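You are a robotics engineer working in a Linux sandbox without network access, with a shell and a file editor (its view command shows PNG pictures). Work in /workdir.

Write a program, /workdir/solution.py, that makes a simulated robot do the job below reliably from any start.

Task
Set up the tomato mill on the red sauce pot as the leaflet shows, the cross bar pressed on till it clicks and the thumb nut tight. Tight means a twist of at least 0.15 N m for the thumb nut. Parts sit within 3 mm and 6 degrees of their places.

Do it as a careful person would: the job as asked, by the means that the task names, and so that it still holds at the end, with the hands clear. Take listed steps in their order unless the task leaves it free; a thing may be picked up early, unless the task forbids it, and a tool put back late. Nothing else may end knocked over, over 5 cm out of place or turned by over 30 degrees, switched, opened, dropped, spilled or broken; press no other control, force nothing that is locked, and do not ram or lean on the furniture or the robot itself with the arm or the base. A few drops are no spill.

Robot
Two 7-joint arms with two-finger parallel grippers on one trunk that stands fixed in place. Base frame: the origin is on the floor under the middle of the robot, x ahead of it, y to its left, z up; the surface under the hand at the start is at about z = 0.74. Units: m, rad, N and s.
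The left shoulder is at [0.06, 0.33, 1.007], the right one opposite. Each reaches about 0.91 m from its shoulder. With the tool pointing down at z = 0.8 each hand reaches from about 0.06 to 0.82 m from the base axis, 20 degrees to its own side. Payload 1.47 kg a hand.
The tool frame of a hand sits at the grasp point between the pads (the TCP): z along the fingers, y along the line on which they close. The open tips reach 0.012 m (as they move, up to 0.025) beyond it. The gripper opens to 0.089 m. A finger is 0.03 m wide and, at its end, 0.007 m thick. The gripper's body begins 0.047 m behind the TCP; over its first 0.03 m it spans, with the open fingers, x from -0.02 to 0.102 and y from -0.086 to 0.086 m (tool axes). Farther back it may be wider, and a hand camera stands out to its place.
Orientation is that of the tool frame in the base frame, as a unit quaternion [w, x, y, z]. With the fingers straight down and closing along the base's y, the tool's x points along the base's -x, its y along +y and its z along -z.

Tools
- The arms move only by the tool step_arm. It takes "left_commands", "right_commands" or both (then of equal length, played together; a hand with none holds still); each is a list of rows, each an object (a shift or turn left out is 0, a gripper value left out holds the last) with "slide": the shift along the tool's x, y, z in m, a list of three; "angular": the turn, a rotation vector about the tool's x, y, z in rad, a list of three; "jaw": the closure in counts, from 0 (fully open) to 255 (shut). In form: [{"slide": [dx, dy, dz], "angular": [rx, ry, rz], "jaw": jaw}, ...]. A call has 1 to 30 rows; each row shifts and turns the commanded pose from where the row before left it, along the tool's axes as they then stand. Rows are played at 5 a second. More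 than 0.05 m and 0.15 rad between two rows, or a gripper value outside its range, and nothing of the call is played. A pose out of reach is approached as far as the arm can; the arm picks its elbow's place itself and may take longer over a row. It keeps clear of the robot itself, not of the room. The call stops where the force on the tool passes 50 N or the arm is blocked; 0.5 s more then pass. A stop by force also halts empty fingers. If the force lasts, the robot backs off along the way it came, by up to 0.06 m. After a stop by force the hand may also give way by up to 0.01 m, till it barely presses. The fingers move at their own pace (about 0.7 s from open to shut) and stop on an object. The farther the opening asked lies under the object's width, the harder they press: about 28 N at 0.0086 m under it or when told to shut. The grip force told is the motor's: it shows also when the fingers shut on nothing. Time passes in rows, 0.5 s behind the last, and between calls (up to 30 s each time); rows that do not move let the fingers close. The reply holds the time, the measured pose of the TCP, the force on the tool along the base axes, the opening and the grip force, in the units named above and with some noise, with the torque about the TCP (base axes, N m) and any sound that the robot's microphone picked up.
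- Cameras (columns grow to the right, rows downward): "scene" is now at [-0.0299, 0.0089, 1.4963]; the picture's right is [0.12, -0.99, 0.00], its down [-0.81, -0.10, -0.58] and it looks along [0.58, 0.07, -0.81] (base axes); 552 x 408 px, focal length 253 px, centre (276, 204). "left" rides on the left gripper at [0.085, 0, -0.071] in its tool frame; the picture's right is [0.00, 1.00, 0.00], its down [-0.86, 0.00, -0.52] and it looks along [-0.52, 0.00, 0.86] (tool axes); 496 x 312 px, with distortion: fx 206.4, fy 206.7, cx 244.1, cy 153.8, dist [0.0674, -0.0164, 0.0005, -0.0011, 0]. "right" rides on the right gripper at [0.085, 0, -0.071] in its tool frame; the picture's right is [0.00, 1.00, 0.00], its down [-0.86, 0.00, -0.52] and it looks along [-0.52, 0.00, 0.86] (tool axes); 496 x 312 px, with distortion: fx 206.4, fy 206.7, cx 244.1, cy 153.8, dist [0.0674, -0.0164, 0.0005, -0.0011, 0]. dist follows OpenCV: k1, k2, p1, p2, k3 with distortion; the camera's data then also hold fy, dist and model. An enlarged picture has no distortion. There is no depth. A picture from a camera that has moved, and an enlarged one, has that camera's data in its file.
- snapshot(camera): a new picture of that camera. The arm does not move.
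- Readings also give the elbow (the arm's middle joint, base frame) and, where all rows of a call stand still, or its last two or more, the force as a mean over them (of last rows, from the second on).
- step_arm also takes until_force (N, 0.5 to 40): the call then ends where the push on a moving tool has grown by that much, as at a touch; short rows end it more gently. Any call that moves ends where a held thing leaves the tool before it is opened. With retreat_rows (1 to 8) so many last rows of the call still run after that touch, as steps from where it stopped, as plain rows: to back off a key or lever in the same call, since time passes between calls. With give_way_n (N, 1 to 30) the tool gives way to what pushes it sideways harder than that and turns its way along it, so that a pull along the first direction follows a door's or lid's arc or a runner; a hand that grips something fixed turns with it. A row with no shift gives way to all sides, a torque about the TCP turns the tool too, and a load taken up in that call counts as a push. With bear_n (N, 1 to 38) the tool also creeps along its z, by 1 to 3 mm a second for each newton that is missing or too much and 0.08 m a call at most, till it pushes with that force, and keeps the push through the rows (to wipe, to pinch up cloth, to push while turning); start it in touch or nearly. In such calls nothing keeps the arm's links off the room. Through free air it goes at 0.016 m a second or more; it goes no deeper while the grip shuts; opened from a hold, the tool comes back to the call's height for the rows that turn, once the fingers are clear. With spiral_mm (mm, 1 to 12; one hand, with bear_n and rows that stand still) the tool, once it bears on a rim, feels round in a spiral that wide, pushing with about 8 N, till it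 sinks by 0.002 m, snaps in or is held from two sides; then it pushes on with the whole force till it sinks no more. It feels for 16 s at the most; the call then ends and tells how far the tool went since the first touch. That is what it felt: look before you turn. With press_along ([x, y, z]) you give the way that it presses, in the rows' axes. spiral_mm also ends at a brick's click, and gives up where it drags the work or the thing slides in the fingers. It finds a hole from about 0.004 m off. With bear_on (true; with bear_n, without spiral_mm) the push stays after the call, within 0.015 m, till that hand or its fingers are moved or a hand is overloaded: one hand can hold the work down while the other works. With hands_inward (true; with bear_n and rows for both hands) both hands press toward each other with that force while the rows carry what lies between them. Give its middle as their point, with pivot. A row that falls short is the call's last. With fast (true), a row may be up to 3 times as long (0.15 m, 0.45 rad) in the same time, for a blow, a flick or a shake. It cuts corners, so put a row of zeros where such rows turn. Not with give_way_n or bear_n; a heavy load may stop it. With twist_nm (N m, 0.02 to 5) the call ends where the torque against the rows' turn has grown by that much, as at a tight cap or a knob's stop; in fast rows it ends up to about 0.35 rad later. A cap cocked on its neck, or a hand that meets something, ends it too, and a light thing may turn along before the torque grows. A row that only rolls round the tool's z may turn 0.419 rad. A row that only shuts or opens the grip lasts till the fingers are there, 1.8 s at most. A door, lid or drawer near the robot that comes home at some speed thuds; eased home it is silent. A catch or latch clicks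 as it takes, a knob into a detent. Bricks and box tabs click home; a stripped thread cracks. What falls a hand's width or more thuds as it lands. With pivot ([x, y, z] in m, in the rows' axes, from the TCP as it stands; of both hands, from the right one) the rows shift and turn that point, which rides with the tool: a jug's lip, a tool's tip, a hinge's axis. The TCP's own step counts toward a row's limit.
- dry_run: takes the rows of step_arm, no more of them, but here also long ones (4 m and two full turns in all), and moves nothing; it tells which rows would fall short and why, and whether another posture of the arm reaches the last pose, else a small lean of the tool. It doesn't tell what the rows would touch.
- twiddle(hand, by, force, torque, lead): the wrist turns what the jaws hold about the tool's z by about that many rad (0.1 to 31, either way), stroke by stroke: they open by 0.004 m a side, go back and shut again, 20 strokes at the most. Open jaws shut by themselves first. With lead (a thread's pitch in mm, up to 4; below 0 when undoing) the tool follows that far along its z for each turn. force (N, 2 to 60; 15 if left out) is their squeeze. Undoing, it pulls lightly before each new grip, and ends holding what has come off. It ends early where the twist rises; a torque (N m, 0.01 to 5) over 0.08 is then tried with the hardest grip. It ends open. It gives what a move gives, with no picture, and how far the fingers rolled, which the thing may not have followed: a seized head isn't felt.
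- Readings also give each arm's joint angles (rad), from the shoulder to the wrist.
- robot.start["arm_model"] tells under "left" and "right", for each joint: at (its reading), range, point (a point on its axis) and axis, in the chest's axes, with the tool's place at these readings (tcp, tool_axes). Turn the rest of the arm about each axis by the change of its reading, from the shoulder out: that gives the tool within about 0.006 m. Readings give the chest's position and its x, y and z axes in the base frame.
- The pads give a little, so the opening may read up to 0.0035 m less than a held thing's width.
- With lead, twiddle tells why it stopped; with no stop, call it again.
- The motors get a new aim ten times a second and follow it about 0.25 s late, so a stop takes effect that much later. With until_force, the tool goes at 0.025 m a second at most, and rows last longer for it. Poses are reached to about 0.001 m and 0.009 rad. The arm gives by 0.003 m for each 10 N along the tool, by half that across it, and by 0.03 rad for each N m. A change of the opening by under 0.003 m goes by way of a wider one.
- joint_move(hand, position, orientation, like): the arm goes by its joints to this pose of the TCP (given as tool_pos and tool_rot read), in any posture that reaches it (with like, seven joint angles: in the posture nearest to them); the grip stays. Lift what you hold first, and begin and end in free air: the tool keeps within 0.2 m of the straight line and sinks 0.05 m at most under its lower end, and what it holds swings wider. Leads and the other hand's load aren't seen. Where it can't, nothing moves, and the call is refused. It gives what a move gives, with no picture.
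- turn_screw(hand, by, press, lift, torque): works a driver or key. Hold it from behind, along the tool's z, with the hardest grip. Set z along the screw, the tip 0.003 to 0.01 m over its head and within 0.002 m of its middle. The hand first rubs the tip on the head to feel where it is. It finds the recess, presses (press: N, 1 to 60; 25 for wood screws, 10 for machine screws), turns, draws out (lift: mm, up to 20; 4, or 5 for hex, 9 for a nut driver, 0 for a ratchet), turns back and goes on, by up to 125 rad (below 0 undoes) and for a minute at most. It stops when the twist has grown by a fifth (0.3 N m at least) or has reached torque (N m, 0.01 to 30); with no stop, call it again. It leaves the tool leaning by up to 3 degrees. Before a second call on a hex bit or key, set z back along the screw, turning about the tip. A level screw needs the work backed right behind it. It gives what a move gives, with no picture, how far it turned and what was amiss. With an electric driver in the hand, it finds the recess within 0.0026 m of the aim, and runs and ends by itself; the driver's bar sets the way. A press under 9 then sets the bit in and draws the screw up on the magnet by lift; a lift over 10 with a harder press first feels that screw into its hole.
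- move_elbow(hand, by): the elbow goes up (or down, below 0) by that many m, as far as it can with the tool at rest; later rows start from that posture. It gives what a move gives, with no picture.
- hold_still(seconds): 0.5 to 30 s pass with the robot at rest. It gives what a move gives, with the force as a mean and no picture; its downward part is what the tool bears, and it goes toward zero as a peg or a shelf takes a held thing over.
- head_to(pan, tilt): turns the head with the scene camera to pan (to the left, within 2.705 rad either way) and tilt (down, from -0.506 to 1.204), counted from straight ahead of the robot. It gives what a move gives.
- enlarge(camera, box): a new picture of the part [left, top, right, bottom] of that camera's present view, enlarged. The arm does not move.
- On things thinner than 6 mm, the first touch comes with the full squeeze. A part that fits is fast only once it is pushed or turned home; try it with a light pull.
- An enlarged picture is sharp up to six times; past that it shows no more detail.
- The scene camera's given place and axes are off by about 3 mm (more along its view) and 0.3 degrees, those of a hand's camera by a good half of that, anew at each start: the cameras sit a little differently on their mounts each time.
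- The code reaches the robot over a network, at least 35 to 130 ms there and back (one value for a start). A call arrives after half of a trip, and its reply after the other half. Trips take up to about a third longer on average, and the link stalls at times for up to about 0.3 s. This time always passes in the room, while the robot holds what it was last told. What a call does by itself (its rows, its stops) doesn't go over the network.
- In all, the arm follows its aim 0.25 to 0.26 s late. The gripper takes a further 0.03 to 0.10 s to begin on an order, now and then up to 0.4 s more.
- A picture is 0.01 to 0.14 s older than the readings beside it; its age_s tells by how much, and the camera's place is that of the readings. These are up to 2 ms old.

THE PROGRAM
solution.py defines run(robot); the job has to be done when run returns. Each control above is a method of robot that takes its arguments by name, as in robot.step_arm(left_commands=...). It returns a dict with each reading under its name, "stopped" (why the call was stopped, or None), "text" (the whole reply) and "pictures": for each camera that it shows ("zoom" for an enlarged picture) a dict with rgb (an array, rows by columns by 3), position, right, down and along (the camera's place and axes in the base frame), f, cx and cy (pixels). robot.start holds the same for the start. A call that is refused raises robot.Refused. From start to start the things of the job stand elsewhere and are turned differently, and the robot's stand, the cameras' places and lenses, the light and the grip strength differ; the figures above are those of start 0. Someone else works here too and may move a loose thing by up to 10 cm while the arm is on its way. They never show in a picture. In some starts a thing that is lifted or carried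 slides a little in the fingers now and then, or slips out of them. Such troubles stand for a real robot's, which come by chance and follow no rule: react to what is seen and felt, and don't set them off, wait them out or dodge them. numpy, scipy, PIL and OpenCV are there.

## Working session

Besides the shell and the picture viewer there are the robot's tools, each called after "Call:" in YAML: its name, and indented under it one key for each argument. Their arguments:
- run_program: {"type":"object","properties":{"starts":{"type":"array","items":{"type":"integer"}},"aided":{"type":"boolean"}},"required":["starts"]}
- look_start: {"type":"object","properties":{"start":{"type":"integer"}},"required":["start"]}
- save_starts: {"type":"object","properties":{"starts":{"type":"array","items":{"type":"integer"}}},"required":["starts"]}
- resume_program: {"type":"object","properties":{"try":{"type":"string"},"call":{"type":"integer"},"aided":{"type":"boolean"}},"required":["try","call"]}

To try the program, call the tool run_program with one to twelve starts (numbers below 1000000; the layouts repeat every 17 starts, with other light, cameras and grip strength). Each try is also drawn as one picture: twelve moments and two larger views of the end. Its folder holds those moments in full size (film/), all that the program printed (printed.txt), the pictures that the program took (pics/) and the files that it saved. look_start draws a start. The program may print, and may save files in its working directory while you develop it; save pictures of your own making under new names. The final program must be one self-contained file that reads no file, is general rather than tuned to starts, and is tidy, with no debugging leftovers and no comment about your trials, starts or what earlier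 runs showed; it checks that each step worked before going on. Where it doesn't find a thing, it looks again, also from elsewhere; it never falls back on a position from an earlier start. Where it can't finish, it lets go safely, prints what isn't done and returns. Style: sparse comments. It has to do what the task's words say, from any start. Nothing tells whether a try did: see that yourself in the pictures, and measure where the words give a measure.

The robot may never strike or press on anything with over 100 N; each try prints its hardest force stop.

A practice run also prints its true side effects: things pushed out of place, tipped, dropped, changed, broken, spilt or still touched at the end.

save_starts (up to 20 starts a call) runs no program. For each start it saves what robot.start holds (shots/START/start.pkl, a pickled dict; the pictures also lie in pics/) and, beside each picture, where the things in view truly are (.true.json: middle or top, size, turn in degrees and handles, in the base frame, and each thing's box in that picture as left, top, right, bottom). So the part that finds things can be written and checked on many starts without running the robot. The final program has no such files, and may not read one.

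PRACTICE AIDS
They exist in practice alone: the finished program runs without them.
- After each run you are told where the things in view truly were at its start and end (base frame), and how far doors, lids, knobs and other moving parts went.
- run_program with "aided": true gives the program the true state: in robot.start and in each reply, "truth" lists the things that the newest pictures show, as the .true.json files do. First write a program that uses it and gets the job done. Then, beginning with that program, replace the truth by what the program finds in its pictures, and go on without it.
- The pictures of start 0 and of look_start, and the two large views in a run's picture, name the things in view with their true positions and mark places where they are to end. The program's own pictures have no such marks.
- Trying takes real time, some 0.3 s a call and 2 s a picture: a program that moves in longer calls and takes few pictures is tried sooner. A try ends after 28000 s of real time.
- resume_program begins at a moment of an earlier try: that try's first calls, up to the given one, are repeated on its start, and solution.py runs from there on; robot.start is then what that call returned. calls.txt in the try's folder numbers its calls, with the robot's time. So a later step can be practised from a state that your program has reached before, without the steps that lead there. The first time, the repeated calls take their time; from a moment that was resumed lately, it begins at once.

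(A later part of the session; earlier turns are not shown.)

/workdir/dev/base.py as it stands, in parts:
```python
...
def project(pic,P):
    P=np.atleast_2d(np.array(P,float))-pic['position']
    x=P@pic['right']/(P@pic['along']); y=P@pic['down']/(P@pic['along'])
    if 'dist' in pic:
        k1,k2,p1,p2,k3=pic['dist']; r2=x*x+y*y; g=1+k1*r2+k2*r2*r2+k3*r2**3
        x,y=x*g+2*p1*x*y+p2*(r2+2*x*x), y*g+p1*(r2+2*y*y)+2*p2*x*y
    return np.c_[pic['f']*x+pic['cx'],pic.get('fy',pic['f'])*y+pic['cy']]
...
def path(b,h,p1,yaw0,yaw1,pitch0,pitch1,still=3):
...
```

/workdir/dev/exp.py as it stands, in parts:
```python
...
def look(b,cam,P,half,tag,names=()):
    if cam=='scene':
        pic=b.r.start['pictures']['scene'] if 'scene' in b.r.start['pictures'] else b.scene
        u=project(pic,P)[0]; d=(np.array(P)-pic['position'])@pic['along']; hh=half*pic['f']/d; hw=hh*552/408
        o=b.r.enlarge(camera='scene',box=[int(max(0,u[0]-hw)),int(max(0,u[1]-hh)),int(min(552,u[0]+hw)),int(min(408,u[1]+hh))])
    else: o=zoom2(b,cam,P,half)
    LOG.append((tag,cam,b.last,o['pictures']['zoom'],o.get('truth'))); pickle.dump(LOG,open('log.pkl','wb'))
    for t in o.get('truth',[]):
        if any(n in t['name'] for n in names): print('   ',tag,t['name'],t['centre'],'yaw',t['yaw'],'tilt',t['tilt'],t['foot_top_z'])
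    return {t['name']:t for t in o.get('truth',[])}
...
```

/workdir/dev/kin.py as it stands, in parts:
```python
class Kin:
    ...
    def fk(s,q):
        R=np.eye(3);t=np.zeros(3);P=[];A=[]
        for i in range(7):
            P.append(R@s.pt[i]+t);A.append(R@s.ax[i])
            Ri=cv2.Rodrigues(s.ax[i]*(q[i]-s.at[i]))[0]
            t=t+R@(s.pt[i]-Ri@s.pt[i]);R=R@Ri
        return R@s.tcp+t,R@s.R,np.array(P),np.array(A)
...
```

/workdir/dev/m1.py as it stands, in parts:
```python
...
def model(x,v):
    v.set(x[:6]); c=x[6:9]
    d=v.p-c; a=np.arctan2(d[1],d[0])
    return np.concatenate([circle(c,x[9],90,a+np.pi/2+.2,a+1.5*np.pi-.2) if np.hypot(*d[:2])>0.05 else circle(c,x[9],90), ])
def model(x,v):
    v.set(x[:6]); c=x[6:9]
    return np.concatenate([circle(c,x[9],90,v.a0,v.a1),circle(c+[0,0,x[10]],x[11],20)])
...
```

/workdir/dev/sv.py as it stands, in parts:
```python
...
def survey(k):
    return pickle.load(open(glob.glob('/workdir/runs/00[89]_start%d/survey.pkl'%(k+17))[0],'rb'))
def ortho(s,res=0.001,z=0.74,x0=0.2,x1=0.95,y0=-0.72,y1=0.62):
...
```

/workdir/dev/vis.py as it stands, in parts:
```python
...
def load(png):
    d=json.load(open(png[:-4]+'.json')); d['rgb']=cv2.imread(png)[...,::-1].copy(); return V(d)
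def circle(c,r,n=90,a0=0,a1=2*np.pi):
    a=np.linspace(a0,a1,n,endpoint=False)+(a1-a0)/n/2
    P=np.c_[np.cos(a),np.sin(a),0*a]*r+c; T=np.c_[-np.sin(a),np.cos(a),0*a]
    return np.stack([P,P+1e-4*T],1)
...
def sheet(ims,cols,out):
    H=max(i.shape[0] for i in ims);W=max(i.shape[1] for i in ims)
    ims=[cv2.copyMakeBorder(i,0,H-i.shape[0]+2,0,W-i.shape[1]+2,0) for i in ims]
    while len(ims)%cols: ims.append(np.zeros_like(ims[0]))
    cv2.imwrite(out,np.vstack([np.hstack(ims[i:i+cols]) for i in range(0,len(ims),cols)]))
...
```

View /tmp/a.png

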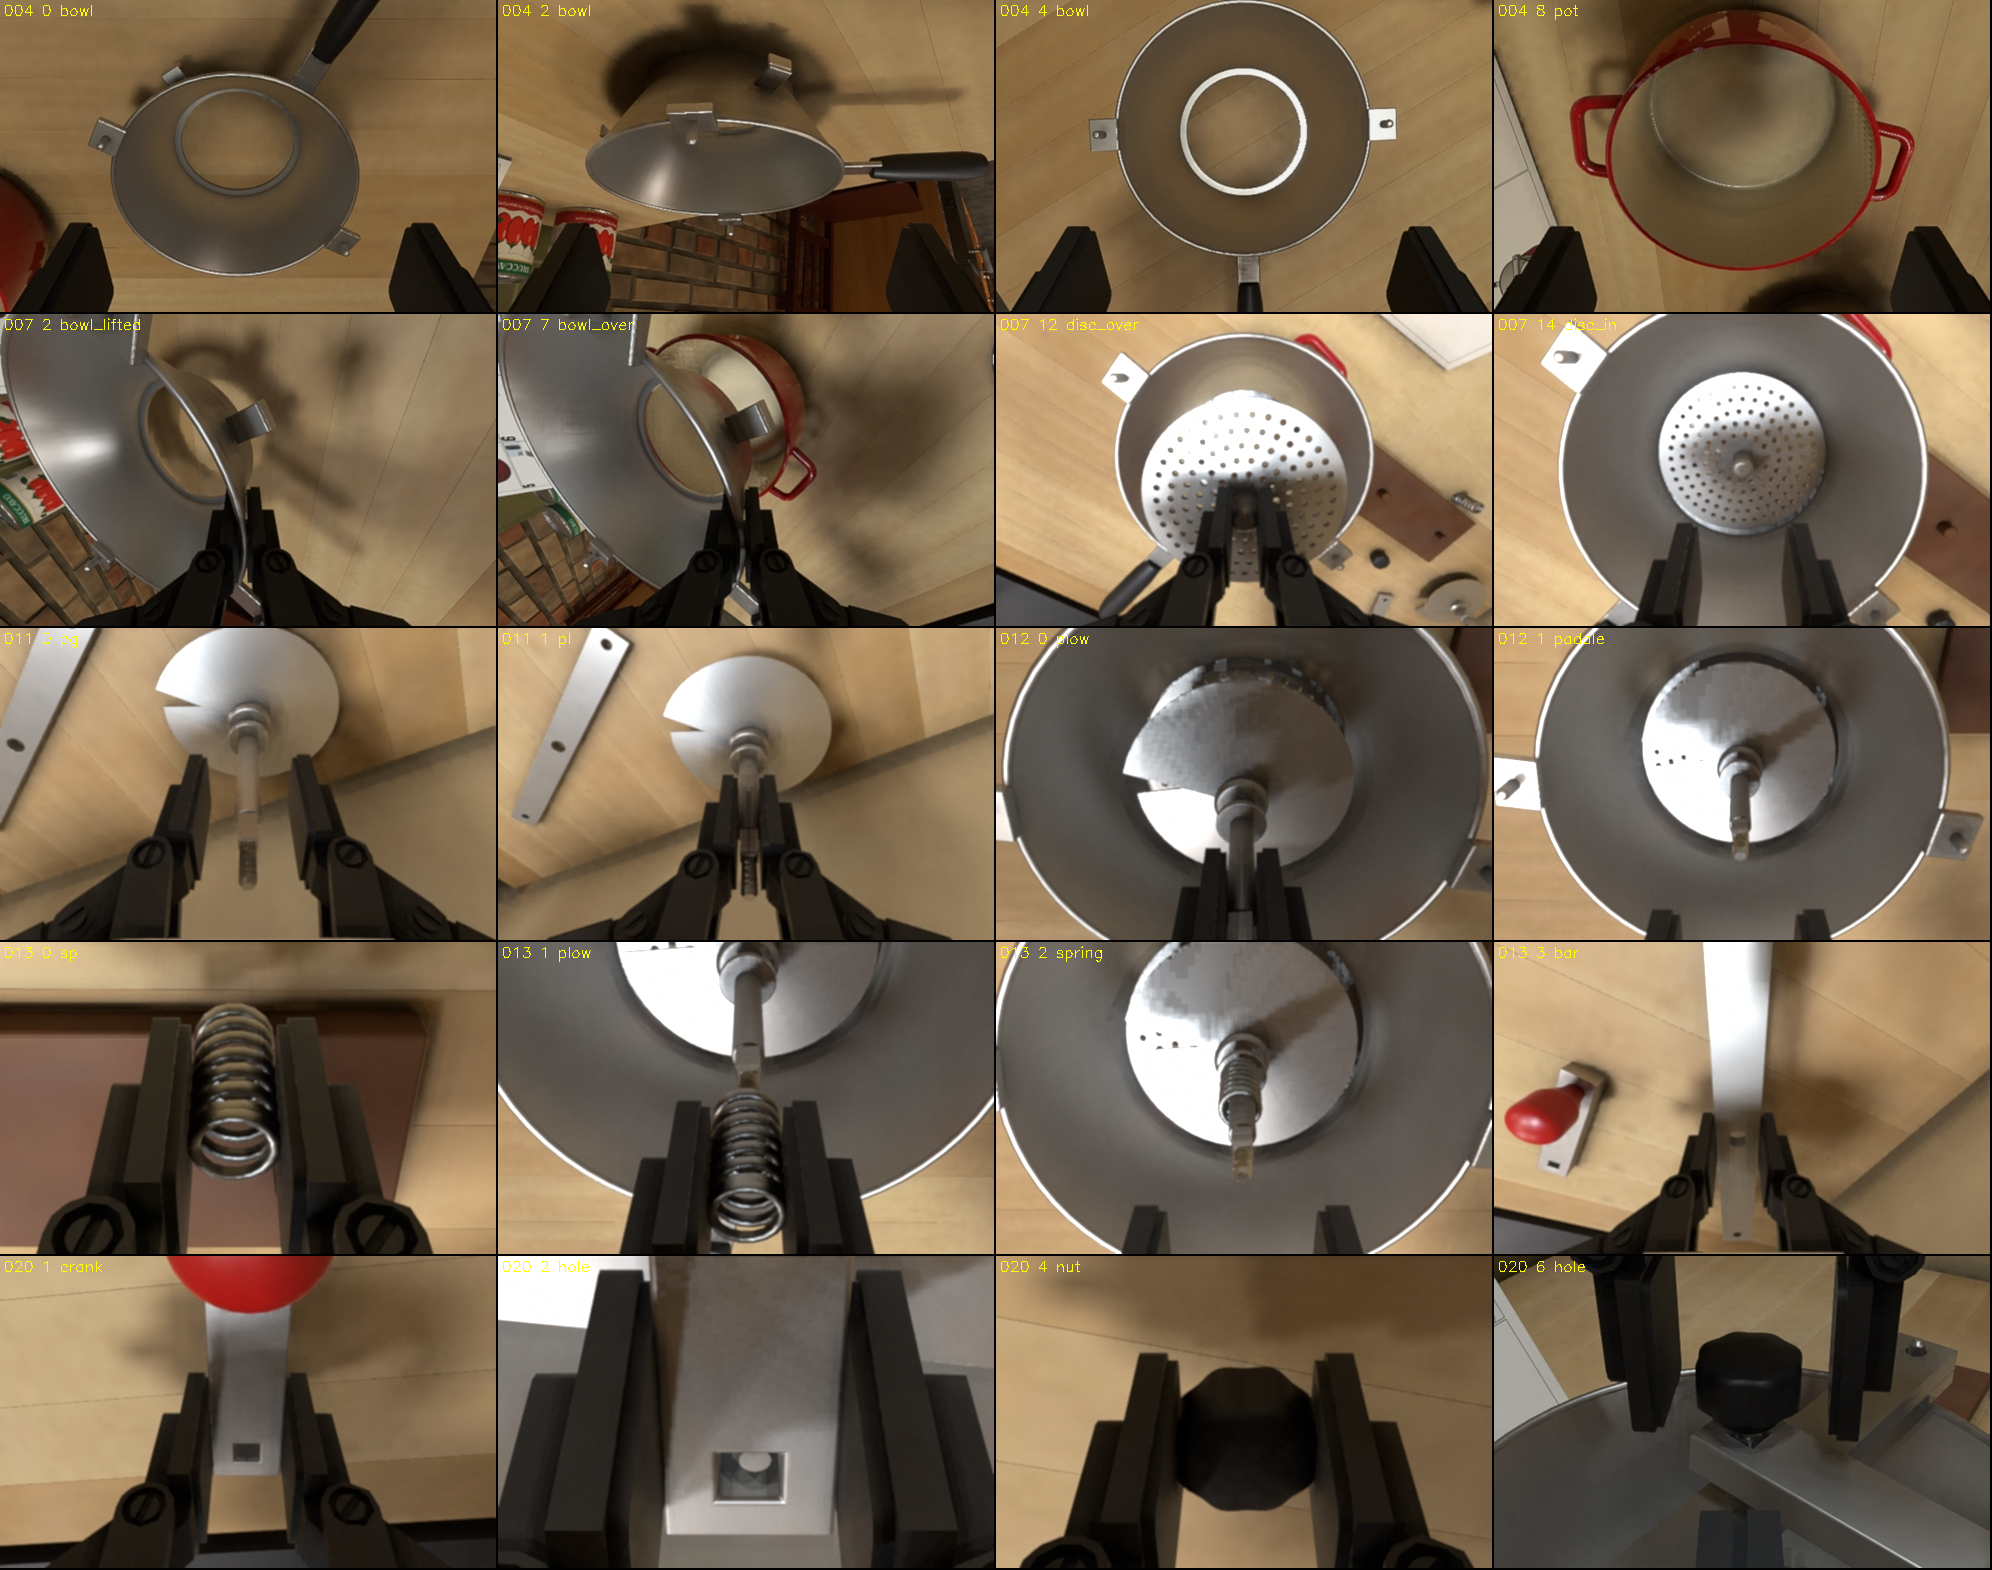

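```bash
cd /workdir; cat > /tmp/t.py <<'E'
import sys,glob,pickle; sys.path.insert(0,'dev')
exec(open('dev/base.py').read()); exec(open('dev/kin.py').read())
from vis import sheet
S=pickle.load(open('runs/022_start29/shape.pkl','rb'))
st=pickle.load(open('shots/12/start.pkl','rb'))
np.set_printoptions(precision=4,suppress=True)
for h in ('right','left'):
    k=Kin(st,h); p,R,P,A=k.fk(np.zeros(7)); print(h,P,A,p,R,k.lim)
k=Kin(st,'right'); ims=[]
for cam,o,pic in S:
    p,R,P,A=k.fk(o['right_joint angles']); im=cv2.resize(pic['rgb'][...,::-1],None,fx=1.5,fy=1.5); im=(255*(im/255.)**0.6).astype(np.uint8)
    for i in (3,5):
        for s in (-0.1,-0.05,0,0.05,0.1):
            X=P[i]+A[i]*s
            if (X-pic['position'])@pic['along']>0.03:
                u=project(pic,X)[0]*1.5
                if np.abs(u).max()<3000: cv2.circle(im,tuple(u.astype(int)),3,(0,255,0) if s>0 else (0,0,255) if s<0 else (255,0,0),-1)
    ims.append(im)
sheet([ims[i] for i in (0,1,2,7)],2,'/tmp/a.png')
E
python3 /tmp/t.py
```

```text
right [[ 0.0599 -0.3301  1.0071]
 [ 0.0599 -0.3301  1.0071]
 [ 0.0599 -0.3301  1.3001]
 [ 0.1124 -0.3301  1.3001]
 [ 0.0349 -0.3301  1.6425]
 [ 0.0349 -0.3301  1.6425]
 [-0.0411 -0.3301  1.7395]] [[ 0.      0.      1.    ]
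 [-0.      1.      0.    ]
 [-0.      0.      1.    ]
 [-0.      1.      0.    ]
 [ 0.0001 -0.0001  1.    ]
 [-0.      1.      0.0001]
 [-0.     -0.0001  1.    ]] [-0.0411 -0.3301  1.8893] [[-1.      0.     -0.    ]
 [-0.     -1.     -0.0001]
 [-0.     -0.0001  1.    ]] [[-3.0543  3.0543]
 [-2.0246  2.0595]
 [-3.0543  3.0543]
 [-0.0524  3.1591]
 [-3.0543  3.0543]
 [-1.6581  3.1067]
 [-3.0543  3.0543]]
left [[ 0.0599  0.3299  1.0071]
 [ 0.0599  0.3299  1.0071]
 [ 0.0599  0.3299  1.3001]
 [ 0.1124  0.3299  1.3001]
 [ 0.035   0.3299  1.6427]
 [ 0.035   0.3299  1.6427]
 [-0.041   0.3299  1.7397]] [[ 0.      0.     -1.    ]
 [ 0.      1.      0.    ]
 [-0.0001 -0.     -1.    ]
 [ 0.      1.     -0.    ]
 [-0.     -0.     -1.    ]
 [ 0.0001  1.     -0.    ]
 [-0.0002 -0.     -1.    ]] [-0.041   0.3299  1.8895] [[-1.     -0.0001  0.0002]
 [ 0.0001 -1.      0.    ]
 [ 0.0002  0.      1.    ]] [[-3.0543  3.0543]
 [-2.0246  2.0595]
 [-3.0543  3.0543]
 [-0.0524  3.1591]
 [-3.0543  3.0543]
 [-1.6581  3.1067]
 [-3.0543  3.0543]]
```

View /tmp/a.png

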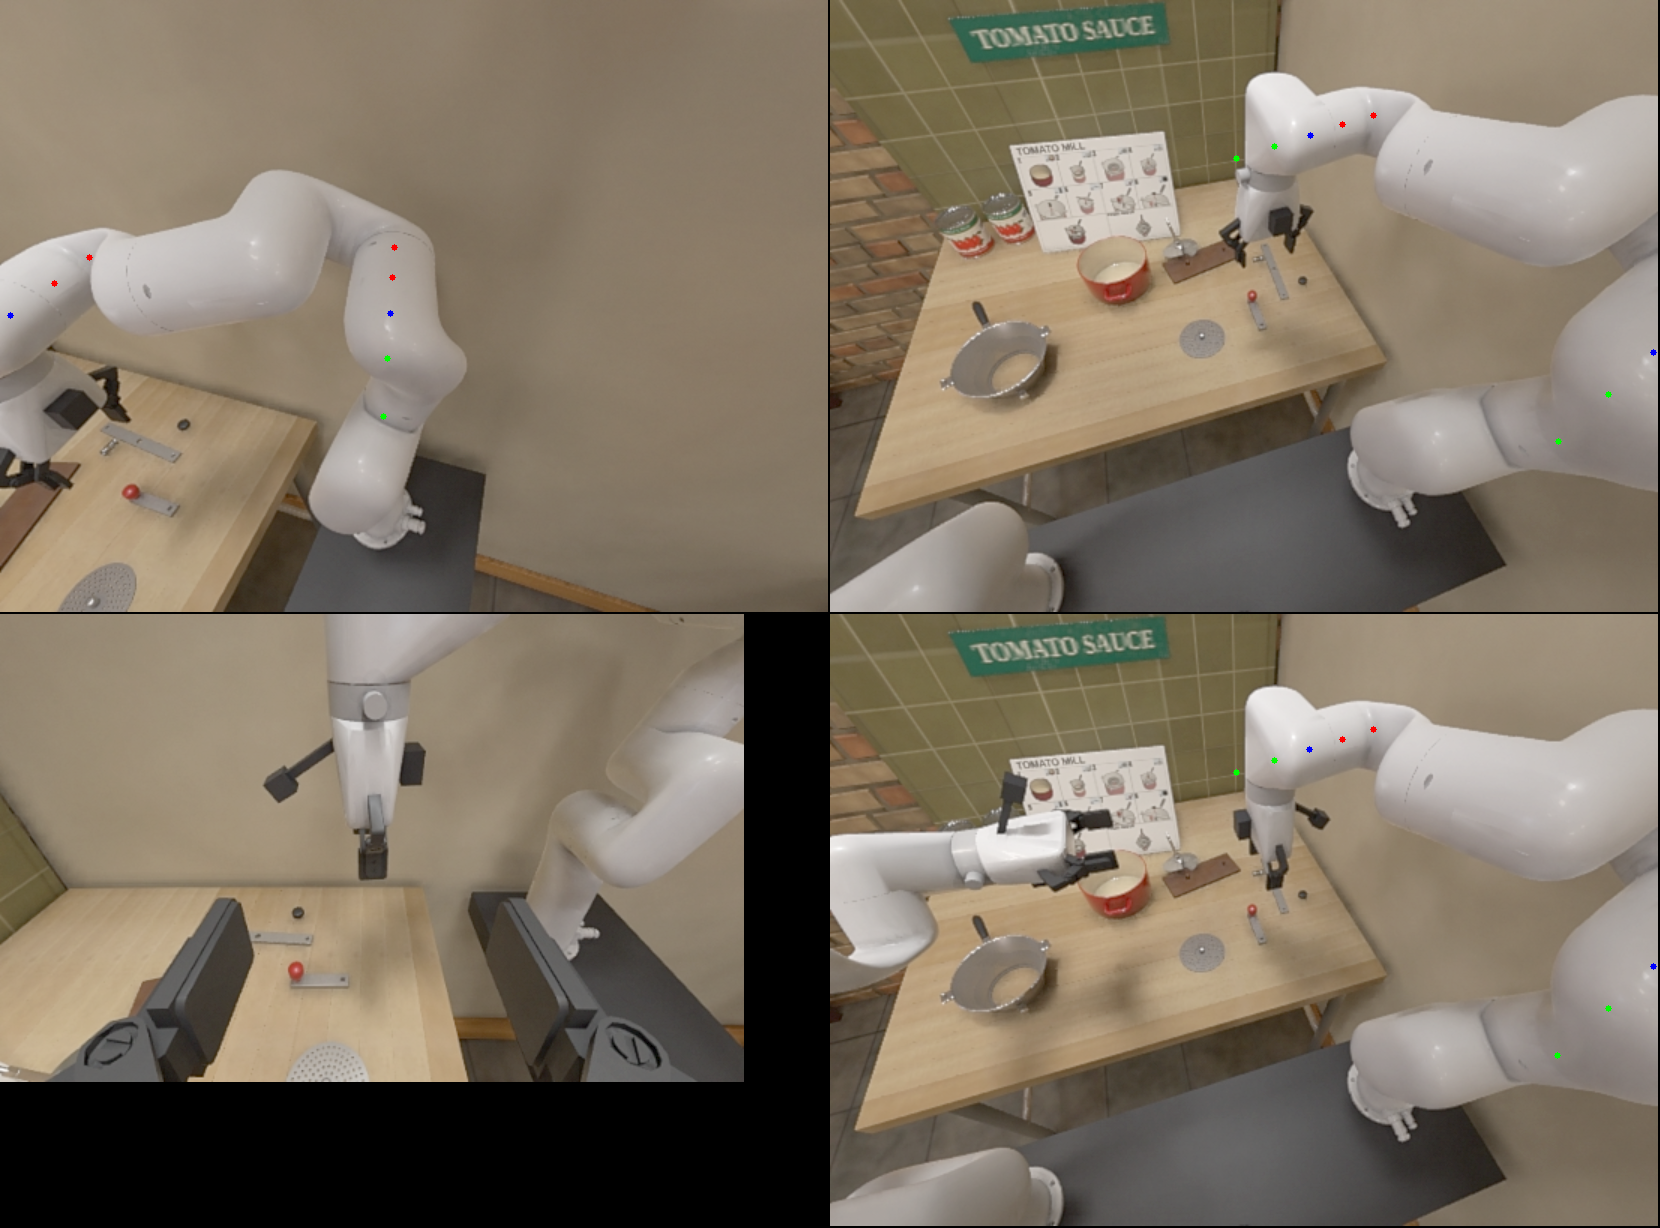

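```bash
mkdir -p /workdir/src && cd /workdir/src && cat > 10_head.py <<'E'
"""Sets up the tomato mill on the sauce pot.

Every part is found by matching a model of its shape to the pictures: roughly in the head camera,
then closely in a hand camera. The left hand sets the bowl and stops the crank; the right hand fits the rest.
"""
from itertools import product

import cv2
import numpy as np
from scipy.spatial.transform import Rotation

cv2.setNumThreads(1)

TABLE = 0.74
X, Y, Z = np.eye(3)
MM = 0.001
DEG = np.pi / 180
TURN = 2 * np.pi


class Setback(Exception):
    """A step did not work; it may be tried again."""


# ---------------------------------------------------------------- frames

def rot(vector):
    return cv2.Rodrigues(np.asarray(vector, float))[0]


def rotvec(R):
    return Rotation.from_matrix(R[:3, :3]).as_rotvec()


def frame(p=(0, 0, 0), R=np.eye(3)):
    T = np.eye(4)
    T[:3, :3], T[:3, 3] = R, p
    return T


def spin(angle, axis=Z):
    return frame(R=rot(angle * axis))


def shifted(T, d):
    return frame(T[:3, 3] + d, T[:3, :3])


def inv(T):
    return frame(-T[:3, 3] @ T[:3, :3], T[:3, :3].T)


def place(T, points):
    return np.asarray(points) @ T[:3, :3].T + T[:3, 3]


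def norm(v):
    return np.linalg.norm(v, axis=-1)


def unit(v):
    return v / (norm(v)[..., None] + 1e-12)


def heading(angle):
    return np.stack([np.cos(angle), np.sin(angle), 0 * angle], -1)


def bearing(v):
    return np.arctan2(v[1], v[0])


def wrap(angle, period=TURN):
    return (angle + period / 2) % period - period / 2


def lean(T):
    return np.arccos(np.clip(T[2, 2], -1, 1))


def around(count):
    return np.arange(count) * TURN / count


def pointing(yaw, tilt=0.0):
    """Tool axes with the camera side towards yaw, and the fingers down but leaning that way by tilt."""
    return rot(yaw * Z) @ rot((np.pi - tilt) * Y) @ rot(np.pi * Z)


E
cat > 20_shapes.py <<'E'
# ---------------------------------------------------------------- shapes of the things

METAL, RED, BLACK, BROWN, PALE = range(5)


def resample(line, step):
    """Cuts each leg of a line (or of a stack of lines) into pieces no longer than step."""
    legs = [np.linspace(a, b, int(np.max(norm(b - a)) / step) + 1, endpoint=False) for a, b in zip(line, line[1:])]
    return np.concatenate(legs + [line[-1:]])


def ring(radius, z, count=48, centre=(0, 0)):
    return heading(np.linspace(0, TURN, count + 1)) * radius + [*centre, z]


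def oblong(x0, x1, y0, y1):
    return np.array([[x0, y0], [x1, y0], [x1, y1], [x0, y1]], float)


class Shape:
    """A surface with its outline model. It is built in millimetres; finish() turns it into metres."""

    def __init__(self, step):
        self.step = step
        self.faces, self.paints, self.links, self.creases = [], [], [], []

    def skin(self, grid, paint, smooth=True):
        a, b, c, d = (g.reshape(-1, 3) for g in (grid[:-1, :-1], grid[:-1, 1:], grid[1:, 1:], grid[1:, :-1]))
        self.faces += [np.stack([a, b, c], 1), np.stack([a, c, d], 1)]
        self.paints += [paint] * (2 * len(a))
        if smooth:
            grid = resample(grid, self.step)
            across = np.gradient(grid, axis=1)
            if np.allclose(grid[:, 0], grid[:, -1]):
                across[:, 0] = across[:, -1] = grid[:, 1] - grid[:, -2]
            g = np.concatenate([grid, unit(np.cross(across, np.gradient(grid, axis=0)))], -1)
            self.links += [np.stack(pair, 2).reshape(-1, 2, 6) for pair in ((g[:, :-1], g[:, 1:]), (g[:-1], g[1:]))]

    def crease(self, line):
        line = resample(np.asarray(line, float), self.step)
        self.creases.append(np.stack([(line[1:] + line[:-1]) / 2, unit(line[1:] - line[:-1])], 1))

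    def lathe(self, profile, paint, count=16, T=np.eye(4)):
        """Turns a profile of (radius, height) about z; its sharp corners become creases."""
        profile = np.array(profile, float)
        legs = unit(np.diff(profile, axis=0))
        corners = [0, *(1 + np.flatnonzero((legs[1:] * legs[:-1]).sum(1) < 0.75)), len(legs)]
        for i, j in zip(corners, corners[1:]):
            run = profile[i:j + 1]
            self.skin(place(T, [ring(r, z, count) for r, z in run]), paint, np.ptp(run[:, 1]) > 0)
        for r, z in profile[corners]:
            if r > 0:
                self.crease(place(T, ring(r, z, 3 * count)))

    def prism(self, outline, z0, z1, paint, T=np.eye(4)):
        loop = np.vstack([outline, outline[:1]])
        middle = 0 * loop + outline.mean(0)
        grid = place(T, [np.c_[xy, [z] * len(xy)] for xy, z in ((middle, z0), (loop, z0), (loop, z1), (middle, z1))])
        self.skin(grid, paint, False)
        for line in (grid[1], grid[2], *grid[1:3, 1:].swapaxes(0, 1)):
            self.crease(line)

    def tube(self, curve, radius, paint):
        """A round wire along a curve that is nowhere upright."""
        side = unit(np.cross(Z, np.gradient(curve, axis=0)))
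        self.skin(curve[:, None] + side[:, None] * ring(radius, 0, 6)[:, :1] + Z * ring(radius, 0, 6)[:, 1:2], paint)

    def finish(self):
        faces = np.concatenate(self.faces) * MM
        area = norm(np.cross(faces[:, 1] - faces[:, 0], faces[:, 2] - faces[:, 0])) / 2
        self.faces, paints, area = faces[area > 1e-9], np.array(self.paints)[area > 1e-9], area[area > 1e-9]
        self.links = np.concatenate(self.links + [np.zeros((0, 2, 6))]) * np.repeat([MM, 1], 3)
        self.creases = np.concatenate(self.creases + [np.zeros((0, 2, 3))]) * [[MM], [1]]
        random = np.random.default_rng(0)
        picks = random.choice(len(area), int(area.sum() / (1.5 * self.step * MM) ** 2), p=area / area.sum())
        self.cloud = (self.faces[picks] * random.dirichlet([1, 1, 1], len(picks))[..., None]).sum(1)
        self.paints = paints[picks]
        self.hull = np.vstack([self.cloud, self.creases[::2, 0]])
        self.centre = (self.hull.min(0) + self.hull.max(0)) / 2
        self.radius = norm(self.hull - self.centre).max()
        return self

    def outline(self, eye):
        """Points of all edges seen from eye, hidden or not, with the direction across each edge."""
        facing = ((eye - self.links[..., :3]) * self.links[..., 3:]).sum(-1)
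        turning = facing[:, 0] * facing[:, 1] < 0
        (a, b), facing = self.links[turning].swapaxes(0, 1), facing[turning]
        t = facing[:, :1] / (facing[:, :1] - facing[:, 1:])
        mix = a + t * (b - a)
        bulge = t * (1 - t) / 2 * ((b - a)[:, :3] * (b - a)[:, 3:]).sum(1, keepdims=True)
        points, tangents = self.creases.swapaxes(0, 1)
        return (np.vstack([mix[:, :3] + bulge * unit(mix[:, 3:]), points]),
                unit(np.vstack([mix[:, 3:], np.cross(tangents, points - eye)])))


def make_pot():
    s = Shape(5)
    s.lathe([(0, 0), (80, 0), (86, 6), (88, 98)], RED, 40)
    s.paints = [PALE] * len(s.paints)
    s.creases = []
    s.tube(ring(87.5, 98, 96), 2.2, RED)
    for side in (1, -1):
        grip = np.array([[86, -31], [106, -29], [114, -27], [118, -21], [119, -10], [119, 0]], float)
        grip = np.vstack([grip, grip[-2::-1] * [1, -1]]) * side
        s.tube(np.c_[grip, [82] * len(grip)], 5.5, RED)
    return s.finish()


def make_bowl():
    s = Shape(3.5)
    s.lathe([(53.5, 4), (59.4, 4)], METAL, 40)
    s.skin(np.array([ring(r, z, 40) for r, z in ((60, 0), (93.3, 75))]), METAL)
    s.tube(ring(93.5, 77, 128), 1.7, METAL)
    for side in (1, -1):
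        s.prism(oblong(-12, 12, 93.5 * side, 113 * side), 79, 83, METAL)
        s.lathe([(3, 83), (3, 94), (2.6, 95.5), (1.5, 96.6), (0, 97)], METAL, 10, frame([0, 103 * side, 0]))
    for angle in (60, 180, 300):
        s.prism(oblong(75, 96, -8, 8), 34, 37, METAL, spin(angle * DEG))
    s.prism(oblong(92, 120, -9, 9), 68, 72, METAL)
    s.lathe([(0, 119), (9, 119), (10, 150), (11.5, 185), (11, 198), (8, 203), (0, 205)], BLACK, 12,
            frame([0, 0, 70], rot(Y * TURN / 4)))
    return s.finish()


def make_disc():
    s = Shape(2.5)
    s.lathe([(0, 0), (58, 0), (58, 3), (6.9, 3), (6.9, 19.5), (4.4, 22), (0, 22)], METAL, 32)
    return s.finish()


def make_paddle():
    s = Shape(2)
    s.lathe([(0, 0), (13, 0), (13, 27), (5, 27), (5, 40), (11, 40), (11, 43), (5, 43), (5, 95), (0, 95)], METAL)
    s.prism(oblong(-3.9, 3.9, -3.9, 3.9), 95, 106, METAL)
    s.lathe([(2.9, 106), (2.9, 119), (2, 120), (0, 120)], METAL, 10)
    t = np.linspace(0, 1, 49)
    blade = np.array([heading(t * 335 * DEG) * r + np.outer(2 + 22 * t, Z) for r in (13, 55)])
    s.skin(blade, METAL, False)
    for line in (blade[1], blade[:, 0], blade[:, -1]):
        s.crease(line)
    return s.finish()


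def make_spring():
    s = Shape(2)
    for z in np.linspace(1.2, 31.8, 8):
        s.tube(ring(7.3, z, 20), 1.2, METAL)
    return s.finish()


def make_bar():
    s = Shape(2)
    s.prism(oblong(-113, 113, -12, 12), 0, 8, METAL)
    for (x, r), z in product(((-103, 3.65), (0, 5.65), (103, 3.65)), (0, 8)):
        s.crease(ring(r, z, 24, (x, 0)))
    return s.finish()


def make_crank():
    s = Shape(2)
    s.prism(oblong(-10, 90, -11, 11), 0, 11, METAL)
    s.prism(oblong(-4.3, 4.3, -4.3, 4.3), 0, 11, METAL)
    s.lathe([(6, 11), (7, 18), (10, 26), (12.5, 33), (13, 38), (12, 43), (9, 47.5), (5, 49.5), (0, 50)], RED, 16,
            frame([80, 0, 0]))
    return s.finish()


def make_nut():
    s = Shape(1.5)
    s.lathe([(3, 0), (8, 0), (8, 5)], BLACK)
    s.lathe([(8, 5), (11, 5.5), (12.5, 7), (12.5, 17), (11, 18.5), (0, 19)], BLACK)
    return s.finish()


def make_board():
    s = Shape(3)
    s.prism(oblong(-110, 110, -45, 45), 0, 12, BROWN)
    for x, r in ((-44, 6), (75, 4)):
        s.lathe([(r, 12), (r, 28), (0, 28)], BROWN, 10, frame([x, 0, 0]))
    return s.finish()


SHAPES = dict(pot=make_pot(), bowl=make_bowl(), board=make_board(), disc=make_disc(), paddle=make_paddle(),
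              spring=make_spring(), bar=make_bar(), crank=make_crank(), nut=make_nut())


E
cat > 30_vision.py <<'E'
# ---------------------------------------------------------------- matching shapes to pictures

def hidden(points, faces):
    """Which points lie behind one of the triangles; both are in camera axes."""
    faces = faces[faces[..., 2].min(1) > 0.01]
    u, corners = points[:, :2] / points[:, 2:], faces[..., :2] / faces[..., 2:]
    low, high = corners.min(1), corners.max(1)
    i, j = np.nonzero((u[:, :1] > low[:, 0]) & (u[:, :1] < high[:, 0]) & (u[:, 1:] > low[:, 1]) & (u[:, 1:] < high[:, 1]))
    d = corners[j] - u[i, None]
    share = d[:, [1, 2, 0], 0] * d[:, [2, 0, 1], 1] - d[:, [1, 2, 0], 1] * d[:, [2, 0, 1], 0]
    share /= share.sum(1, keepdims=True) + 1e-18
    covers = (share > -1e-6).all(1) & ((share / faces[j, :, 2]).sum(1) * (points[i, 2] - 0.8 * MM) > 1)
    return np.bincount(i[covers], minlength=len(points)) > 0


class View:
    """An undistorted picture with its camera. mount is the camera's correction, shared by all its pictures."""

    def __init__(self, picture, mount=np.zeros(6), fingers=np.zeros((0, 3, 3))):
        self.rgb, self.mount, self.fingers = picture["rgb"], mount, fingers
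        self.f, self.middle = picture["f"], np.array([picture["cx"], picture["cy"]])
        self.size = np.array(self.rgb.shape[1::-1])
        axes = np.array([picture[key] for key in ("right", "down", "along")]).T
        self.nominal = frame(picture["position"], Rotation.from_matrix(axes).as_matrix())
        lab = cv2.cvtColor(self.rgb.astype(np.float32) / 255, cv2.COLOR_RGB2Lab) * np.float32([1, 1.5, 1.5])
        gy, gx = np.gradient(cv2.GaussianBlur(lab, (0, 0), 0.8), axis=(0, 1))
        self.tensor = np.stack([(gx * gx).sum(2), (gx * gy).sum(2), (gy * gy).sum(2)], -1)
        self.grain = max(4 * np.median(self.tensor[..., 0] + self.tensor[..., 2]), 0.6)
        self.maps = {}

    @property
    def pose(self):
        return self.nominal @ frame(self.mount[:3], rot(self.mount[3:]))

    def pixels(self, local):
        return self.f * local[..., :2] / np.maximum(local[..., 2:], MM) + self.middle

    def project(self, points):
        return self.pixels(place(inv(self.pose), points))

    def on_level(self, pixels, z):
        pose = self.pose
        rays = np.c_[(pixels - self.middle) / self.f, np.ones(len(pixels))] @ pose[:3, :3].T
        return pose[:3, 3] + rays * (z - pose[2, 3]) / rays[:, 2:]

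    def edges(self, shape, T, others=(), cell=4):
        """The visible edge points of a shape at T (in its own frame), and the direction across each in the picture."""
        to_camera = inv(self.pose)
        M = to_camera @ T
        points, across = shape.outline(inv(M)[:3, 3])
        local = place(M, points)
        u = self.pixels(local)
        keep = np.flatnonzero((local[:, 2] > 0.02) & (u > 3).all(1) & (u < self.size - 4).all(1))
        faces = [place(M, shape.faces), place(to_camera, self.fingers)]
        faces += [place(to_camera @ pose, other.faces) for other, pose in others]
        keep = keep[~hidden(local[keep], np.concatenate(faces))]
        keep = keep[np.unique((u[keep] // cell) @ [1, 4096], return_index=True)[1]]
        return points[keep], unit(across[keep] @ M[:2, :3].T)

    def peaks(self, u, across, reach):
        """Offsets and strengths (0 to 1) of the edges that cross each point's normal within reach pixels."""
        steps = np.arange(-np.ceil(reach) - 1, np.ceil(reach) + 1.1, 0.5)
        along = across[:, ::-1] * [1, -1]
        grid = u[:, None, None] + steps[:, None, None] * across[:, None, None] + [[-1.5], [0], [1.5]] * along[:, None, None]
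        samples = cv2.remap(self.tensor, grid.reshape(len(u), -1, 2).astype(np.float32), None, cv2.INTER_LINEAR)
        xx, xy, yy = np.moveaxis(samples.reshape(len(u), -1, 3, 3).mean(2), 2, 0)
        nx, ny = across[:, :1], across[:, 1:]
        energy = xx * nx * nx + 2 * xy * nx * ny + yy * ny * ny
        g = np.sqrt(np.maximum(energy - 4 * (xx + yy - energy), 0))
        a, b, c = g[:, :-2], g[:, 1:-1], g[:, 2:]
        peak = (b > a) & (b >= c)
        return steps[1:-1] + peak * 0.25 * (a - c) / np.minimum(a - 2 * b + c, -1e-6), peak * b * b / (b * b + self.grain)

    def edge_maps(self, spread):
        """For eight directions, how strong an edge of that direction lies within spread pixels."""
        if spread not in self.maps:
            xx, xy, yy = np.moveaxis(self.tensor, 2, 0)
            energy, angle = np.hypot(xx - yy, 2 * xy), np.arctan2(2 * xy, xx - yy)
            disk = cv2.getStructuringElement(cv2.MORPH_ELLIPSE, (2 * spread + 1,) * 2)
            strength = energy / (energy + 3 * self.grain)
            maps = [cv2.dilate(strength * np.maximum(np.cos(angle - np.float32(a)), 0) ** 2, disk) for a in around(8)]
            self.maps[spread] = np.stack([cv2.blur(m, (spread | 1,) * 2) for m in maps])
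        return self.maps[spread]

    def sweep(self, shape, T, shifts, spread, others=()):
        """How well the shape's edges are matched at each shift from T."""
        points, across = self.edges(shape, T, others, 2 * spread)
        if len(points) < 8:
            return np.zeros(len(shifts))
        every = slice(None, None, len(points) // 150 + 1)
        pose = self.pose
        u = self.pixels(place(inv(pose) @ T, points[every]) + (shifts @ pose[:3, :3])[:, None])
        u = np.clip(u + 0.5, 0, self.size - 1).astype(int)
        direction = np.round(bearing(across[every].T) * 8 / np.pi).astype(int) % 8
        return self.edge_maps(spread)[direction, u[..., 1], u[..., 0]].mean(1)


def agreement(views, shape, T, others=()):
    """For each view, the share of the shape's edges that the picture bears out."""
    shares = []
    for view in views:
        points, across = view.edges(shape, T, others)
        if len(points) < 8:
            shares.append(0.0)
            continue
        local = place(inv(view.pose) @ T, points)
        slack = np.hypot(0.8, 0.35 * MM * view.f / local[:, 2:])
        offsets, strengths = view.peaks(view.pixels(local), across, 2 * slack.max())
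        shares.append((strengths * np.exp(-0.5 * (offsets / slack) ** 2)).max(1).mean())
    return np.array(shares)


def fit(views, shape, start, doubt, others=(), prior=None, axes=np.eye(3), calibrate=False, reaches=(3, 1.5, 0.8)):
    """Pulls the shape's edges onto those in the views.

    doubt is how far the pose may be from prior: three shifts and three turns, along the given axes.
    With calibrate, the mount of the views' camera is fitted too.
    """
    T, prior, mount = start, start if prior is None else prior, views[0].mount
    stiffness = np.zeros((12, 12))
    stiffness[:6, :6] = np.kron(np.eye(2), axes) @ np.diag(np.array(doubt) ** -2.0) @ np.kron(np.eye(2), axes.T)
    stiffness[6:, 6:] = np.diag(np.repeat([1.5 * MM, 0.005], 3) ** -2.0)
    for reach in reaches:
        found = []
        for view in views:
            points, across = view.edges(shape, T, others)
            if len(points):
                local = place(inv(view.pose) @ T, points)
                pixel = np.median(local[:, 2]) / view.f
                window, u = max(2, reach * MM / pixel), view.pixels(local)
                offsets, strengths = view.peaks(u, across, window)
                found.append((view, points, across, (u * across).sum(1)[:, None] + offsets, strengths, window, pixel))
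        for narrowing in (0.7, 0.55, 0.45, 0.35, 0.3):
            centre = place(T, shape.centre)
            H = stiffness.copy()
            g = stiffness @ np.r_[place(prior, shape.centre) - centre, rotvec(prior @ inv(T)), -mount]
            for view, points, across, targets, strengths, window, pixel in found:
                pose, world = view.pose, place(T, points)
                local = place(inv(pose), world)
                misses = targets - (view.pixels(local) * across).sum(1)[:, None]
                weights = strengths / (1 + (misses / (window * narrowing)) ** 2) ** 2
                best = np.arange(len(points)), weights.argmax(1)
                slope = np.c_[across, -(across * local[:, :2]).sum(1) / local[:, 2]] * view.f / local[:, 2:]
                pull = slope @ pose[:3, :3].T
                J = np.c_[pull, np.cross(world - centre, pull), -slope * calibrate, np.cross(slope, local) * calibrate]
                w = weights[best] / (2 ** 2 + (0.6 * MM / pixel) ** 2)
                H += (J.T * w) @ J
                g += (J.T * w) @ misses[best]
            step = np.linalg.solve(H, g)
            T = frame(centre + step[:3], rot(step[3:6])) @ shifted(T, -centre)
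            if calibrate:
                mount += step[6:]
    return T


E
cat > ../dev/lib.py <<'E'
import glob,pickle,sys,json,time,os
for _f in sorted(glob.glob('/workdir/src/[1-8]*.py')): exec(compile(open(_f).read(),_f,'exec'))
np.set_printoptions(precision=4,suppress=True,linewidth=160)
def from_truth(t):
    n=t['name'].split()[-1]; y=t['yaw']*DEG; c=np.array(t['centre'],float); c[2]=t['foot_top_z'][0]
    if n=='bowl': y+=TURN/4; c-=0.054*heading(y)
    if n=='crank': c-=0.041*heading(y)
    return frame(c,rot(y*Z))
def tdict(tr): return {t['name'].split()[-1]:t for t in (tr.values() if isinstance(tr,dict) else tr)}
def overlay(v,items,sc=2,others=(),gamma=0.75,crop=False,label=None):
    im=cv2.resize(v.rgb[...,::-1],None,fx=sc,fy=sc,interpolation=cv2.INTER_CUBIC); im=(255*(im/255.)**gamma).astype(np.uint8); us=[]
    for sh,T in items:
        p,a=v.edges(sh,T,others)
        if not len(p): continue
        u=(v.project(place(T,p))+.5)*sc-.5; us.append(u)
        for x in np.round(u).astype(int): cv2.circle(im,tuple(x),0 if sc<1.9 else 1,(0,255,0),-1)
    if crop and us:
        u=np.vstack(us); lo=np.maximum(u.min(0)-25,0).astype(int); hi=(u.max(0)+25).astype(int); im=im[lo[1]:hi[1],lo[0]:hi[0]].copy()
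    if label: cv2.putText(im,label,(3,13),0,0.45,(0,255,255),1)
    return im
def sheet(ims,cols,out='/tmp/a.png'):
    H=max(i.shape[0] for i in ims);W=max(i.shape[1] for i in ims)
    ims=[cv2.copyMakeBorder(i,0,H-i.shape[0]+2,0,W-i.shape[1]+2,0) for i in ims]
    while len(ims)%cols: ims.append(np.zeros_like(ims[0]))
    cv2.imwrite(out,np.vstack([np.hstack(ims[i:i+cols]) for i in range(0,len(ims),cols)]))
def survey_data(k): return pickle.load(open(glob.glob('/workdir/runs/00[89]_start%d/survey.pkl'%(k+17))[0],'rb'))
E
cd /workdir; cat > /tmp/t.py <<'E'
exec(open('/workdir/dev/lib.py').read())
for n,s in SHAPES.items(): print(n,len(s.faces),len(s.links),len(s.creases),len(s.cloud))
L=pickle.load(open('runs/004_start0/log.pkl','rb'))
print(pointing(0.3,0.2))
mount=np.zeros(6); ims=[]
vs=[View(l[3],mount) for l in L if l[0]=='bowl']; T=from_truth(tdict(L[0][4])['bowl']); print(T)
t=time.time(); T=fit(vs,SHAPES['bowl'],T,[.01,.01,.0001,.001,.001,.1],calibrate=True,reaches=(5,3,1.5,.8)); print(time.time()-t,T,mount,agreement(vs,SHAPES['bowl'],T))
ims=[overlay(v,[(SHAPES['bowl'],T)]) for v in vs[1:5]]
vs=[View(l[3],mount) for l in L if l[0]=='pot']; T=from_truth(tdict(L[8][4])['pot']); print(T)
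T=fit(vs,SHAPES['pot'],T,[.01,.01,.0001,.001,.001,.1]); print(T,agreement(vs,SHAPES['pot'],T))
ims+=[overlay(v,[(SHAPES['pot'],T)]) for v in vs[1:5:2]]
sheet(ims,2)
E
python3 /tmp/t.py
```

```text
pot 1592 5179 0 1588
bowl 2052 6381 716 2196
board 76 272 560 2379
disc 320 811 672 1624
paddle 418 1902 766 1687
spring 1920 4208 0 290
bar 16 0 672 1649
crank 272 940 388 1143
nut 208 938 432 405
[[ 0.9363  0.2955  0.1898]
 [ 0.2896 -0.9553  0.0587]
 [ 0.1987  0.     -0.9801]]Traceback (most recent call last):
  File "/tmp/t.py", line 6, in <module>
    vs=[View(l[3],mount) for l in L if l[0]=='bowl']; T=from_truth(tdict(L[0][4])['bowl']); print(T)
                                                                         ~~~~^^^
IndexError: tuple index out of range
```

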